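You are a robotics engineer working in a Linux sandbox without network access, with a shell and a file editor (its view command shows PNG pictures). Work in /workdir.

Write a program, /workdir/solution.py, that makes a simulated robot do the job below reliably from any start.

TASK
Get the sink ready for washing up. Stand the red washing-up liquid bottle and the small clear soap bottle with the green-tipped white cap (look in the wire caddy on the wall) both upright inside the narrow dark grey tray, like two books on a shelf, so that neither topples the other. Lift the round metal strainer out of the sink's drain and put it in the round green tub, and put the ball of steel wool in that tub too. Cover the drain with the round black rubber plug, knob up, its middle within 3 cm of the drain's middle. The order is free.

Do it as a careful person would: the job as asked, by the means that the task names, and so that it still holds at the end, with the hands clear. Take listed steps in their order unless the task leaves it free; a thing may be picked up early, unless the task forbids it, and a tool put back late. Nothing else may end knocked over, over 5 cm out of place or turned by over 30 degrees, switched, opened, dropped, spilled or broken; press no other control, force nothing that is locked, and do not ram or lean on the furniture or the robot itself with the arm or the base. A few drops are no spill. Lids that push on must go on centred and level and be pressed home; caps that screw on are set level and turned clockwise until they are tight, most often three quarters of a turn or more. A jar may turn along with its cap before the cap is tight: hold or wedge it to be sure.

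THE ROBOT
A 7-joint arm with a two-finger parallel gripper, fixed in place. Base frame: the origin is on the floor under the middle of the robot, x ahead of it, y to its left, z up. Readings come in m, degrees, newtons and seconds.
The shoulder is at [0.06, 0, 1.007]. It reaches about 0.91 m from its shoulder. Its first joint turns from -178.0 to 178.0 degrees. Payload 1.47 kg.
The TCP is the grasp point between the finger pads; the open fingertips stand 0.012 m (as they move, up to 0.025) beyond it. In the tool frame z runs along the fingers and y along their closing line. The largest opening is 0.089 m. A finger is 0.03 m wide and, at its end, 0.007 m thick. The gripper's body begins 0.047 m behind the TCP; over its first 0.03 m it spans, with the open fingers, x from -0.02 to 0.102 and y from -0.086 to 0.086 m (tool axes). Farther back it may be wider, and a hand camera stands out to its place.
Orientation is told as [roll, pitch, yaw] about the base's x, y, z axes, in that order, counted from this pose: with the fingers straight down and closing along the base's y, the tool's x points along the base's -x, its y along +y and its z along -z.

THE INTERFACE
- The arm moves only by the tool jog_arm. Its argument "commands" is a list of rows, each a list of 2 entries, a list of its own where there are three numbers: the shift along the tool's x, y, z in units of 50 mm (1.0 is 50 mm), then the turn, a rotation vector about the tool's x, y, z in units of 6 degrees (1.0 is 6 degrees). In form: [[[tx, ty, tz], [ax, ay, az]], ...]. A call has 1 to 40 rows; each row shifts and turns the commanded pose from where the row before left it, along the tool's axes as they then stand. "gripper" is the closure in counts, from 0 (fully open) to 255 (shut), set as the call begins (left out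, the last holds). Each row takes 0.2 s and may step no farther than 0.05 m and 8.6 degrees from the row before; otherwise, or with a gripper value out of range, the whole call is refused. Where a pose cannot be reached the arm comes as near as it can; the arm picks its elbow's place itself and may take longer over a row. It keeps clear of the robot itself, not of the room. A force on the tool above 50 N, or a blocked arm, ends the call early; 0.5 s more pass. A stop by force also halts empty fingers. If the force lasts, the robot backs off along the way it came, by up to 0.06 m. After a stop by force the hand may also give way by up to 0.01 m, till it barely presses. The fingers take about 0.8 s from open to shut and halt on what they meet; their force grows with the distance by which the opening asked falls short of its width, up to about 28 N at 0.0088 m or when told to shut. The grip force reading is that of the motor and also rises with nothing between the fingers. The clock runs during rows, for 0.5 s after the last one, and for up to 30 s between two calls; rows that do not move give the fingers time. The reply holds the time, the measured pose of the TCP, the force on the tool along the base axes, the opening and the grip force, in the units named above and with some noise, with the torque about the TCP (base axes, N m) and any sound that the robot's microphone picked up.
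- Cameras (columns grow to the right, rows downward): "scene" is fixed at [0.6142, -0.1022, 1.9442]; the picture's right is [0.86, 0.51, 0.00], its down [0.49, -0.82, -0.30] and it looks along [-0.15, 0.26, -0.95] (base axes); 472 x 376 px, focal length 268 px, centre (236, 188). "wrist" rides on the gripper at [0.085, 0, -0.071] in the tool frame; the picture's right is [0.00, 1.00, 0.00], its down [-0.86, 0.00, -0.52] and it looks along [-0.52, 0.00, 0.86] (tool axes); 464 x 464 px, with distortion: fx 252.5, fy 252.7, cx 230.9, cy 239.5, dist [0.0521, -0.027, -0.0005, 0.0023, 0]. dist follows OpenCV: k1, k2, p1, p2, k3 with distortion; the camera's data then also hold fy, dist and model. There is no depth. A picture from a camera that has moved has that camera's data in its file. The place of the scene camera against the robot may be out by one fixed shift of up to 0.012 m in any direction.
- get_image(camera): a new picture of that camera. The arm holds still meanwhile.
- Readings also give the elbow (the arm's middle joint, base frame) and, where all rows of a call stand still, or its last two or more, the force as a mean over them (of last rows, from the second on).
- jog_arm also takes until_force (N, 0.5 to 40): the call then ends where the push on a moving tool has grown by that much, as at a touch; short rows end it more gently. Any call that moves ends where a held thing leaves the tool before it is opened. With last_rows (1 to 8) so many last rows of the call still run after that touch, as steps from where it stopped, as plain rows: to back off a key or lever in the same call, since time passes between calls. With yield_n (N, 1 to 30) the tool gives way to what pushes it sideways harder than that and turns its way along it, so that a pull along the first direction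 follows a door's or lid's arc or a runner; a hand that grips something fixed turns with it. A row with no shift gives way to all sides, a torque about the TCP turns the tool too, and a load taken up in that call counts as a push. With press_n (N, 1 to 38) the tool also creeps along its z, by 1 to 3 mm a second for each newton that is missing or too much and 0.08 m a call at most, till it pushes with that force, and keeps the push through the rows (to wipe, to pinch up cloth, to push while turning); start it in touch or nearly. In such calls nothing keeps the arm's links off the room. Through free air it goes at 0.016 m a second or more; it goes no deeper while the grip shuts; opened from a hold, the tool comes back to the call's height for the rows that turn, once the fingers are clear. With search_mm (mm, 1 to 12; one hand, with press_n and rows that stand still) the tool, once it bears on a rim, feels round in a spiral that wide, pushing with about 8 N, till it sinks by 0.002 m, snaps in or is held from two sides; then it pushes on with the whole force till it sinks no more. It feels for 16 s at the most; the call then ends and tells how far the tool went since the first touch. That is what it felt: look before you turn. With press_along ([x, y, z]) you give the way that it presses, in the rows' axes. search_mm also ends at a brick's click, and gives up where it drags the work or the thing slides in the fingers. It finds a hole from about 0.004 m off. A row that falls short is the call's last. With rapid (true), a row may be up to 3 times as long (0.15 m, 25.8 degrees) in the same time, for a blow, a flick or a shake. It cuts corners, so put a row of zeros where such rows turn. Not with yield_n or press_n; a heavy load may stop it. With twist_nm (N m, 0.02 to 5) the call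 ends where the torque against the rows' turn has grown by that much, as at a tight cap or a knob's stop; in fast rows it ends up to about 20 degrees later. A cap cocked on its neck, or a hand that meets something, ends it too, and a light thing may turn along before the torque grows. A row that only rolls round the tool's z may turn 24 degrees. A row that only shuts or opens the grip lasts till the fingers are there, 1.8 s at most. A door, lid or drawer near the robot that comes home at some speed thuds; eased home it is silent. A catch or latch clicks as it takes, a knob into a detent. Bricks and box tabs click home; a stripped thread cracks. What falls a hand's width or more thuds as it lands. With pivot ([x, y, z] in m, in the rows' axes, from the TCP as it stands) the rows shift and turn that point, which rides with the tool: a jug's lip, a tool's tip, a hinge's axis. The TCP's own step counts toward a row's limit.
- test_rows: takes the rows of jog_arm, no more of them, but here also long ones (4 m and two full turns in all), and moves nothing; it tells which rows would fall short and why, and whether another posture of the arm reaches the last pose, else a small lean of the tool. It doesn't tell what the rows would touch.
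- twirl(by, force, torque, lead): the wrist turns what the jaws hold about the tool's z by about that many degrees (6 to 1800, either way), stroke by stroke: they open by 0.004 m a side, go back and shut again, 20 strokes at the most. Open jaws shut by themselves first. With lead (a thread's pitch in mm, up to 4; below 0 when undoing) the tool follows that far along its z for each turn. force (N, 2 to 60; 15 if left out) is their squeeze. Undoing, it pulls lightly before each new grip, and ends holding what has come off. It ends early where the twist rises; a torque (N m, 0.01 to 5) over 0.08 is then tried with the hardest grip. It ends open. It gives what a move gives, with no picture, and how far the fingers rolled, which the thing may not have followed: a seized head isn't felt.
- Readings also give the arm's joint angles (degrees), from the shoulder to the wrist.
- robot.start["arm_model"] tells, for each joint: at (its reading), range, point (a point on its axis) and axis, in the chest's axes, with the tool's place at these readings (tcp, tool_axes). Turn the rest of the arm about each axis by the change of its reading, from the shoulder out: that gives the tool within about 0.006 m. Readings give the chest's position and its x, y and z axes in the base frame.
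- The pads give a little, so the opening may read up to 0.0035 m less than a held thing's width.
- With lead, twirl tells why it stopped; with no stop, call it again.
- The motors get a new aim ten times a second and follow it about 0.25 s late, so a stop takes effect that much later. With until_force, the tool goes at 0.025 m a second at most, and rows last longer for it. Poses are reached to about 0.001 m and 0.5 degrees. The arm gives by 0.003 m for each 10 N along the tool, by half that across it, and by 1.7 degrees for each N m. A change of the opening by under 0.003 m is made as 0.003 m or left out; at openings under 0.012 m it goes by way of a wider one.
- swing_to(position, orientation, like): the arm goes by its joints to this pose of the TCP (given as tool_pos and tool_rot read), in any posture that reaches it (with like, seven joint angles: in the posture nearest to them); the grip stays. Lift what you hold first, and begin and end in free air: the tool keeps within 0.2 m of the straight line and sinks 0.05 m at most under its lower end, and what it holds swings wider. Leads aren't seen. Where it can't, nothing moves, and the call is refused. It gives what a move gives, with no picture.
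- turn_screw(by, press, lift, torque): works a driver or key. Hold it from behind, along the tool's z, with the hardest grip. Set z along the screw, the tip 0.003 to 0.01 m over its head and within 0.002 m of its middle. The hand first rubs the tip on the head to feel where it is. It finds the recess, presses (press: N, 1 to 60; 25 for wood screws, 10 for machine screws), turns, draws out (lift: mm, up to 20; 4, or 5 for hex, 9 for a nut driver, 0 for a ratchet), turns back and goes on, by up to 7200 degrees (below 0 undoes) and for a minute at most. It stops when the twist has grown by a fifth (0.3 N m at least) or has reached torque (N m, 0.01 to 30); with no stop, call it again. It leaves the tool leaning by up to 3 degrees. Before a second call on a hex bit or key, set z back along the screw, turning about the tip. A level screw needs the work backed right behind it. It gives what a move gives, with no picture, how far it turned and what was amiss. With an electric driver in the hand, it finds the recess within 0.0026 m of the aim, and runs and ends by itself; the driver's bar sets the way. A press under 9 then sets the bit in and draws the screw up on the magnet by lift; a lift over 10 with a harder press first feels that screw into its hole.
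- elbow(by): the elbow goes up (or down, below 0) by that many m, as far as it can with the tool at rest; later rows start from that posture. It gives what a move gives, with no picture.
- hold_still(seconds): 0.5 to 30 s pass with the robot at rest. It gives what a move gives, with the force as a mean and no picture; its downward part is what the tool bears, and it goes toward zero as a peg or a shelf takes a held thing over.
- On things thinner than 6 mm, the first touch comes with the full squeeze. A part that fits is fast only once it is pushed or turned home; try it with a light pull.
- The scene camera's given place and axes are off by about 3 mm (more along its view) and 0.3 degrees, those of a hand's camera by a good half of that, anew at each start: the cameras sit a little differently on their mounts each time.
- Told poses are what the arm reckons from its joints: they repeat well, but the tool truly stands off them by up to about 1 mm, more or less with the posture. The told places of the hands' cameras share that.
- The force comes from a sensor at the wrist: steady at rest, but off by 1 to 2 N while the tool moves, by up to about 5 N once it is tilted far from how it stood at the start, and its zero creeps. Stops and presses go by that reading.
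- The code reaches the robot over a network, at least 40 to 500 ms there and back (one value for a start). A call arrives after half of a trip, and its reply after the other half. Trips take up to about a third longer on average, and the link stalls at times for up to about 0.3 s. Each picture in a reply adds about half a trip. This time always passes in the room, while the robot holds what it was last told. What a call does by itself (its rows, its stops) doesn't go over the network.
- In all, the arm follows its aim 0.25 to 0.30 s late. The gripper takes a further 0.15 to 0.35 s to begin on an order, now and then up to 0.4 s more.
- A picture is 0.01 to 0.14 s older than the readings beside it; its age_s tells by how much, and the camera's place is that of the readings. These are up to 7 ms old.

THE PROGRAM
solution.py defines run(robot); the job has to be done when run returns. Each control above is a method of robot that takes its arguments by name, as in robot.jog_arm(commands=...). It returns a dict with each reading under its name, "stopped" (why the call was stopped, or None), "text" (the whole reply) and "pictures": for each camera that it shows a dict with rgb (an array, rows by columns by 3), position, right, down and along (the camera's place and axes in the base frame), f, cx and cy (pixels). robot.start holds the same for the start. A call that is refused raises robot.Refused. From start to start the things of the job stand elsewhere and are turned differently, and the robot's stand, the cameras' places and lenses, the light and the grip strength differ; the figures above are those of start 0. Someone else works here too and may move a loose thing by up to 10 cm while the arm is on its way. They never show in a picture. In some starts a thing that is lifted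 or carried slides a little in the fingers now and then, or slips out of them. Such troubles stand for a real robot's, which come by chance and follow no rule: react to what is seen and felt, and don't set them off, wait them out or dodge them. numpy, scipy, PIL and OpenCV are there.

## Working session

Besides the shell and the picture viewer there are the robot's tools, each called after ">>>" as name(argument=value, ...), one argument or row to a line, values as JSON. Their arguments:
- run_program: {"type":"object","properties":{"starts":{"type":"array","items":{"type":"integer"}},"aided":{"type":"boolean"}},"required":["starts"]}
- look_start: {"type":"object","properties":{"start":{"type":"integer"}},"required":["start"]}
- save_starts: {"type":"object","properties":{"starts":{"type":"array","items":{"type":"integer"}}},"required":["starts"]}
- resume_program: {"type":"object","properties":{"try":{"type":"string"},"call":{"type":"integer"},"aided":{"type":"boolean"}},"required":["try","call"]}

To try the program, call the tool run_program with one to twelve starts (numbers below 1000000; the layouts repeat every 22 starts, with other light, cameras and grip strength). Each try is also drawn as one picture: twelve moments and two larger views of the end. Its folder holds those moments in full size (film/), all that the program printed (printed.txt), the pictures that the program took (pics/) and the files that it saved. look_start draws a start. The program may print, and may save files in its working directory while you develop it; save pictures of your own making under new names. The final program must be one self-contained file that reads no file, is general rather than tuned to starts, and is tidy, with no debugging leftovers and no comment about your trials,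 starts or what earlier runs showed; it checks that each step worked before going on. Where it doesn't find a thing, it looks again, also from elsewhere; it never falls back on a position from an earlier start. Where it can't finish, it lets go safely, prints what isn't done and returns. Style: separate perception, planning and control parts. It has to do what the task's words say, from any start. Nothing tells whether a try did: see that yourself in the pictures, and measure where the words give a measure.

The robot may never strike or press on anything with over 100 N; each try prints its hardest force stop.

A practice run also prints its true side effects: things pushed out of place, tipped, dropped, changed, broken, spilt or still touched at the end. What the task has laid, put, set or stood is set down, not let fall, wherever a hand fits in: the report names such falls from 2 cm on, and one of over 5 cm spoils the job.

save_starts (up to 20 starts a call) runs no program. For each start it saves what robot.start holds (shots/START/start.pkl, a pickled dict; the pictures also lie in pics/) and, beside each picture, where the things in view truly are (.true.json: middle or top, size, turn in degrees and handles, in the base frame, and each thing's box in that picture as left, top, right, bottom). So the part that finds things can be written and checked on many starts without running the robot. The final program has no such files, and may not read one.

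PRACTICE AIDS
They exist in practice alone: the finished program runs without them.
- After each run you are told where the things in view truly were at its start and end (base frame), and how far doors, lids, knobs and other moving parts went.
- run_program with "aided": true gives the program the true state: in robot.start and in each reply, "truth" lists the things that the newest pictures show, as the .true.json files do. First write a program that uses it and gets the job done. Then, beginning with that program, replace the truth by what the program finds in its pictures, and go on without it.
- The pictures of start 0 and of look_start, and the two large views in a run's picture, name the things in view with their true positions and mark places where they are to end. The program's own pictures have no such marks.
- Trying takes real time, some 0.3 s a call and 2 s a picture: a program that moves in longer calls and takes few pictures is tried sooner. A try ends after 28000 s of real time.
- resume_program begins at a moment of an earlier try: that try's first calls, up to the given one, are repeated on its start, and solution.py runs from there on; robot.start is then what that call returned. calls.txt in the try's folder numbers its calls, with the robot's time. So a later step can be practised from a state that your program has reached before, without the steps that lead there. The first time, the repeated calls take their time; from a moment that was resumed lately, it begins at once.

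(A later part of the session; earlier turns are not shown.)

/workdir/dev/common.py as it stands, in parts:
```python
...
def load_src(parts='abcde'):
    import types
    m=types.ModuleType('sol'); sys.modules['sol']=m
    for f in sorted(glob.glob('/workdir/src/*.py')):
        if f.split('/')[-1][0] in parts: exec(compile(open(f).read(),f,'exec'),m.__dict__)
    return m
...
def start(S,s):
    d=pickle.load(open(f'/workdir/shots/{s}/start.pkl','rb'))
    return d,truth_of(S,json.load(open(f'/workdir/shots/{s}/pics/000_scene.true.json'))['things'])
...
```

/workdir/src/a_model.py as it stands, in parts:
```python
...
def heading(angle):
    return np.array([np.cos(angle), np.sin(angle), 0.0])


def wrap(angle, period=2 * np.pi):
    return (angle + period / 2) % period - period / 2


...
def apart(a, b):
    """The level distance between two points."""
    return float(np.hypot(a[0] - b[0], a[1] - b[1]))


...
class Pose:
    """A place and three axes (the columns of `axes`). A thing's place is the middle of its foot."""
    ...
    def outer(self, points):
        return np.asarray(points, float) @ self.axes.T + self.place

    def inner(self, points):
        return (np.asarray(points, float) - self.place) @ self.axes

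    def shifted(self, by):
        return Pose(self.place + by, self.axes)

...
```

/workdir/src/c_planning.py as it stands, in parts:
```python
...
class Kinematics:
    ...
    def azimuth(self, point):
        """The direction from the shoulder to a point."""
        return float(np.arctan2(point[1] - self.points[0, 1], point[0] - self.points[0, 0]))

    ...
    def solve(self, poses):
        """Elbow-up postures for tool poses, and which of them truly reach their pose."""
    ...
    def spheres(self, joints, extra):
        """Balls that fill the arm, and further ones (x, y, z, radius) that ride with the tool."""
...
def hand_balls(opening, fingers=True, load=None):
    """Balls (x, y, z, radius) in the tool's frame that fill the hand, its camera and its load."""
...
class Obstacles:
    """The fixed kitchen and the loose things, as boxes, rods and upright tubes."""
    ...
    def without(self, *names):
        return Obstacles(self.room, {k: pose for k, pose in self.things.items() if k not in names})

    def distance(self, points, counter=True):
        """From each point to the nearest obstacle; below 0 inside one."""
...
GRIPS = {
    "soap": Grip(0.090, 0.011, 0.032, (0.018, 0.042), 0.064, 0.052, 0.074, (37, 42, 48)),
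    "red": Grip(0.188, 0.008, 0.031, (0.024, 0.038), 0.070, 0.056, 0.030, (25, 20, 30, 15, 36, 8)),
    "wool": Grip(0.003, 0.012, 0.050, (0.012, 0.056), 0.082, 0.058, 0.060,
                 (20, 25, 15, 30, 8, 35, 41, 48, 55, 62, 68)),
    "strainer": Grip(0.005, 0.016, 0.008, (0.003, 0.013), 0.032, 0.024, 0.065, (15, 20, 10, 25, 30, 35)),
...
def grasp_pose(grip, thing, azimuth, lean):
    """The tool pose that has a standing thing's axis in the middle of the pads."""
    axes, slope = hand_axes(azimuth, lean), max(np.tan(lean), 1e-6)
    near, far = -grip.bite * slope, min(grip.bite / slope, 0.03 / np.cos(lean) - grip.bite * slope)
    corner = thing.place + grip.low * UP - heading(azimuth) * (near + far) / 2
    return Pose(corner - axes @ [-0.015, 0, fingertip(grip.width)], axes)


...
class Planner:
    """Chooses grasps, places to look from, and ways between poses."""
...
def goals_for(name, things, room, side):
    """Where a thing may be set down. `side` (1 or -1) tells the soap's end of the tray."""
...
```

```bash
cd /workdir/dev; cat > mc2.py <<'E'
from common import *
S=load_src('abc')
cases=[(0,.024,-.713),(0,.015,-.707),(2,.017,-.609),(4,-.05,-.714),(5,-.032,-.828),(5,-.011,-.736),(6,-.07,-.737),(6,.052,-.651),(7,.025,-.662),(9,.045,-.645),(11,.003,-.624),(11,.008,-.669),(11,.024,-.658),(15,.028,-.633),(18,.05,-.663),(19,-.019,-.742),(19,-.065,-.751),(21,.019,-.609),(17,-.019,-.731)]
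names=['elb','elb','fa','fa','fa','w1','w1','wr','wr','wr','wr','fl','fl','fl','fl','fl','cam','cam2','b','link','b','link']
for s,x,y in cases:
    d,T=start(S,s); room=T.pop('drain'); P=S.Planner(d); T['wool']=S.Pose(room.outer([x,y,0.82])); line='%2d %.3f %.3f d%.2f'%(s,x,y,S.apart(T['wool'].place,P.arm.points[1]))
    for stage in ('none','both1','both-1'):
        t=dict(T)
        if stage!='none':
            for m in S.CAPS: t[m]=S.goals_for(m,t,room,int(stage[4:]))[0].pose
        ob=S.Obstacles(room,t).without('wool'); g=S.GRIPS['wool']
        ang=[(P.arm.azimuth(T['wool'].place)+a*S.DEG,l*S.DEG) for a in range(-180,180,8) for l in (0,8,15,22,30,36,42,48,55,62,68,74)]
        poses=[S.grasp_pose(g,T['wool'],*a) for a in ang]; J,ok=P.arm.solve(poses)
        c,r=P.arm.spheres(J,S.hand_balls(0.07,False)); gap=ob.distance(c)-r; m=np.where(ok,gap.min(1),-1); k=m.argmax(); b=gap[k].argmin()
        line+=' | %3.0fmm az%4.0f l%2.0f %s %s'%(1000*m[k],np.degrees(S.wrap(ang[k][0]-room.yaw)),np.degrees(ang[k][1]),names[b],room.inner(c[k,b]).round(2))
    print(line)
E
python3 mc2.py
```

```text
 0 0.024 -0.713 d0.85 |  -8mm az -75 l55 cam [ 0.02 -0.7   0.96] | -10mm az -11 l55 cam [ 0.01 -0.71  0.96] |  -9mm az -19 l55 cam [ 0.01 -0.71  0.96]
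 0 0.015 -0.707 d0.84 |   0mm az -75 l55 wr [-0.11 -0.5   0.95] |  -4mm az -11 l55 fl [-0.08 -0.69  0.91] |   0mm az -19 l55 cam [-0.   -0.7   0.96]
 2 0.017 -0.609 d0.79 |   5mm az -71 l22 cam [ 0.03 -0.65  0.95] | -13mm az -23 l30 link [ 0.01 -0.54  0.9 ] |   2mm az -79 l22 link [ 0.07 -0.57  0.9 ]
 4 -0.050 -0.714 d0.83 |   9mm az -98 l55 link [-0.11 -0.65  0.88] |   3mm az -58 l36 b [-0.09 -0.68  0.91] |   6mm az -98 l48 link [-0.11 -0.66  0.89]
 5 -0.032 -0.828 d0.86 | -21mm az -70 l68 w1 [-0.2  -0.57  0.91] | -11mm az -62 l55 cam [-0.04 -0.81  0.96] | -11mm az -62 l55 cam [-0.04 -0.81  0.96]
 5 -0.011 -0.736 d0.80 | -14mm az -97 l42 cam [-0.01 -0.74  0.96] |   3mm az  -9 l62 link [-0.06 -0.66  0.87] |   3mm az  -9 l62 link [-0.06 -0.66  0.87]
 6 -0.070 -0.737 d0.85 |   1mm az -97 l48 link [-0.13 -0.68  0.89] |   3mm az -65 l36 link [-0.14 -0.73  0.9 ] |   3mm az -65 l36 link [-0.14 -0.73  0.9 ]
 6 0.052 -0.651 d0.85 | -14mm az -31 l42 b [ 0.02 -0.61  0.9 ] | -13mm az -23 l42 cam [ 0.06 -0.65  0.96] | -13mm az -23 l42 cam [ 0.06 -0.65  0.96]
 7 0.025 -0.662 d0.80 |  -5mm az -46 l36 fl [-0.02 -0.61  0.94] |  -1mm az   2 l68 link [-0.03 -0.6   0.87] |  -1mm az   2 l68 link [-0.03 -0.6   0.87]
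 9 0.045 -0.645 d0.73 |  -6mm az -95 l30 cam [ 0.04 -0.68  0.96] |  -6mm az  17 l68 link [-0.03 -0.6   0.87] |  -6mm az  17 l68 link [-0.03 -0.6   0.87]
11 0.003 -0.624 d0.72 |  -1mm az -67 l15 cam [ 0.03 -0.68  0.94] |  -2mm az -91 l 8 link [-0.06 -0.61  0.91] |  -1mm az -67 l15 cam [ 0.03 -0.68  0.94]
11 0.008 -0.669 d0.76 |   5mm az-101 l36 link [-0.05 -0.62  0.9 ] |   4mm az  19 l42 link [-0.01 -0.74  0.89] |   4mm az  19 l42 link [-0.01 -0.74  0.89]
11 0.024 -0.658 d0.76 |   3mm az -92 l36 cam [ 0.02 -0.68  0.96] |  -0mm az  20 l55 fl [-0.07 -0.69  0.91] |   1mm az -20 l42 link [ 0.   -0.58  0.89]
15 0.028 -0.633 d0.85 |   0mm az -40 l36 fl [-0.03 -0.59  0.94] |  -1mm az -40 l36 fl [-0.06 -0.56  1.  ] |   0mm az -40 l36 fl [-0.03 -0.59  0.94]
18 0.050 -0.663 d0.82 |  -3mm az  -5 l55 wr [-0.19 -0.57  0.94] |   5mm az   3 l62 link [-0.   -0.73  0.87] |   5mm az   3 l62 link [-0.   -0.73  0.87]
19 -0.019 -0.742 d0.88 |  -6mm az -78 l68 link [-0.09 -0.7   0.87] |  -6mm az -78 l68 link [-0.09 -0.7   0.87] |  -6mm az -78 l68 link [-0.09 -0.7   0.87]
19 -0.065 -0.751 d0.86 |  -2mm az -89 l48 link [-0.13 -0.7   0.89] |  -2mm az -89 l48 link [-0.13 -0.7   0.89] |  -2mm az -89 l48 link [-0.13 -0.7   0.89]
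21 0.019 -0.609 d0.83 | -15mm az -63 l30 b [-0.02 -0.58  0.91] | -18mm az -23 l30 link [ 0.01 -0.54  0.9 ] | -17mm az -39 l30 b [-0.   -0.57  0.91]
17 -0.019 -0.731 d0.86 |  -3mm az -81 l48 cam [-0.02 -0.73  0.96] |  22mm az -25 l62 cam [-0.05 -0.72  0.96] |  22mm az -25 l62 cam [-0.05 -0.72  0.96]
```

```bash
cd /workdir/dev; cat > mc3.py <<'E'
from common import *
from scipy.spatial.transform import Rotation as R
S=load_src('abc')
cases=[(0,.024,-.713),(0,.015,-.707),(2,.017,-.609),(4,-.05,-.714),(5,-.032,-.828),(5,-.011,-.736),(6,-.07,-.737),(6,.052,-.651),(7,.025,-.662),(9,.045,-.645),(11,.003,-.624),(11,.008,-.669),(11,.024,-.658),(15,.028,-.633),(18,.05,-.663),(19,-.019,-.742),(19,-.065,-.751),(21,.019,-.609),(17,-.019,-.731)]
for s,x,y in cases:
    d,T=start(S,s); room=T.pop('drain'); P=S.Planner(d); T['wool']=S.Pose(room.outer([x,y,0.82])); line='%2d %.3f %.3f'%(s,x,y)
    g=S.GRIPS['wool']; obs=[]
    for stage in ('none','both1','both-1'):
        t=dict(T)
        if stage!='none':
            for m in S.CAPS: t[m]=S.goals_for(m,t,room,int(stage[4:]))[0].pose
        obs.append(S.Obstacles(room,t).without('wool'))
    L=(0,8,15,22,30,36,42,48,55,62,68)
    for nm,leans,rolls,spins,back in (('std',L,(0,),(0,),0),('shallow',L,(0,),(0,),0.008),('+roll',L,(-18,18),(0,),0.008),('+flip',(0,8,15,22,30),(0,),(180,),0.008),('+spin',(8,15,22,30,36),(0,),(-90,-60,-30,30,60,90),0.008)):
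        poses=[];ang=[]
        for a in range(-96,97,8):
            for l in leans:
                for ro in rolls:
                  for sp in spins:
                    p=S.grasp_pose(g,T['wool'],P.arm.azimuth(T['wool'].place)+a*S.DEG,l*S.DEG)
                    c=T['wool'].place+[0,0,.015]; M=R.from_rotvec(S.heading(P.arm.azimuth(T['wool'].place)+a*S.DEG)*ro*S.DEG).as_matrix()@R.from_rotvec(p.axes[:,2]*sp*S.DEG).as_matrix()
                    p=S.Pose(c+M@(p.place-c),M@p.axes); poses.append(p.shifted(-back*p.axes[:,2])); ang.append((l,ro,sp))
        J,ok=P.arm.solve(poses); c,r=P.arm.spheres(J,S.hand_balls(0.066,False))
        m=np.max([np.where(ok,(ob.distance(c)-r).min(1),-1) for ob in obs],axis=0); k=m.argmax()
        line+=' | %s %3.0f %s'%(nm,1000*m[k],ang[k] if nm[0]=='+' else '')
    print(line)
E
time python3 mc3.py
```

```text
 0 0.024 -0.713 | std  -8  | shallow  -1  | +roll   6 (48, -18, 0) | +flip -1000 (0, 0, 180) | +spin  -9 (36, 0, 60)
 0 0.015 -0.707 | std   1  | shallow   8  | +roll  10 (42, -18, 0) | +flip  16 (30, 0, 180) | +spin   1 (36, 0, 60)
 2 0.017 -0.609 | std   6  | shallow   7  | +roll  19 (15, 18, 0) | +flip  -3 (22, 0, 180) | +spin  23 (30, 0, 90)
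 4 -0.050 -0.714 | std  11  | shallow  18  | +roll  18 (48, 18, 0) | +flip   8 (30, 0, 180) | +spin  25 (36, 0, -90)
 5 -0.032 -0.828 | std -10  | shallow  -4  | +roll   1 (48, 18, 0) | +flip -1000 (0, 0, 180) | +spin -11 (36, 0, 90)
 5 -0.011 -0.736 | std   1  | shallow   6  | +roll  11 (55, -18, 0) | +flip  13 (22, 0, 180) | +spin   1 (36, 0, 60)
 6 -0.070 -0.737 | std   4  | shallow   9  | +roll  13 (36, -18, 0) | +flip -1000 (0, 0, 180) | +spin  25 (36, 0, -90)
 6 0.052 -0.651 | std -13  | shallow -11  | +roll  -4 (30, 18, 0) | +flip -1000 (0, 0, 180) | +spin  -1 (36, 0, 60)
 7 0.025 -0.662 | std   5  | shallow  11  | +roll  16 (62, -18, 0) | +flip   0 (22, 0, 180) | +spin  16 (36, 0, 90)
 9 0.045 -0.645 | std  -4  | shallow  -1  | +roll   4 (22, 18, 0) | +flip  -2 (15, 0, 180) | +spin   4 (30, 0, 60)
11 0.003 -0.624 | std  -1  | shallow   2  | +roll   5 (0, 18, 0) | +flip   1 (8, 0, 180) | +spin  13 (36, 0, 90)
11 0.008 -0.669 | std   6  | shallow   4  | +roll   3 (22, 18, 0) | +flip  10 (15, 0, 180) | +spin  14 (30, 0, 90)
11 0.024 -0.658 | std   3  | shallow   3  | +roll   4 (22, 18, 0) | +flip  12 (22, 0, 180) | +spin  16 (36, 0, 90)
15 0.028 -0.633 | std   1  | shallow   2  | +roll  14 (36, 18, 0) | +flip -1000 (0, 0, 180) | +spin  15 (36, 0, 60)
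18 0.050 -0.663 | std   5  | shallow  13  | +roll  10 (36, 18, 0) | +flip  18 (30, 0, 180) | +spin   6 (36, 0, 30)
19 -0.019 -0.742 | std  -0  | shallow   1  | +roll   4 (62, 18, 0) | +flip -1000 (0, 0, 180) | +spin -1000 (8, 0, -90)
19 -0.065 -0.751 | std  -3  | shallow   1  | +roll   5 (48, -18, 0) | +flip -1000 (0, 0, 180) | +spin  -3 (36, 0, 90)
21 0.019 -0.609 | std -16  | shallow -10  | +roll  -3 (30, 18, 0) | +flip -13 (30, 0, 180) | +spin   3 (36, 0, 60)
17 -0.019 -0.731 | std  22  | shallow  21  | +roll  25 (55, -18, 0) | +flip -1000 (0, 0, 180) | +spin   9 (36, 0, -60)
real	0m16.059s
user	0m15.738s
sys	0m0.439s
```

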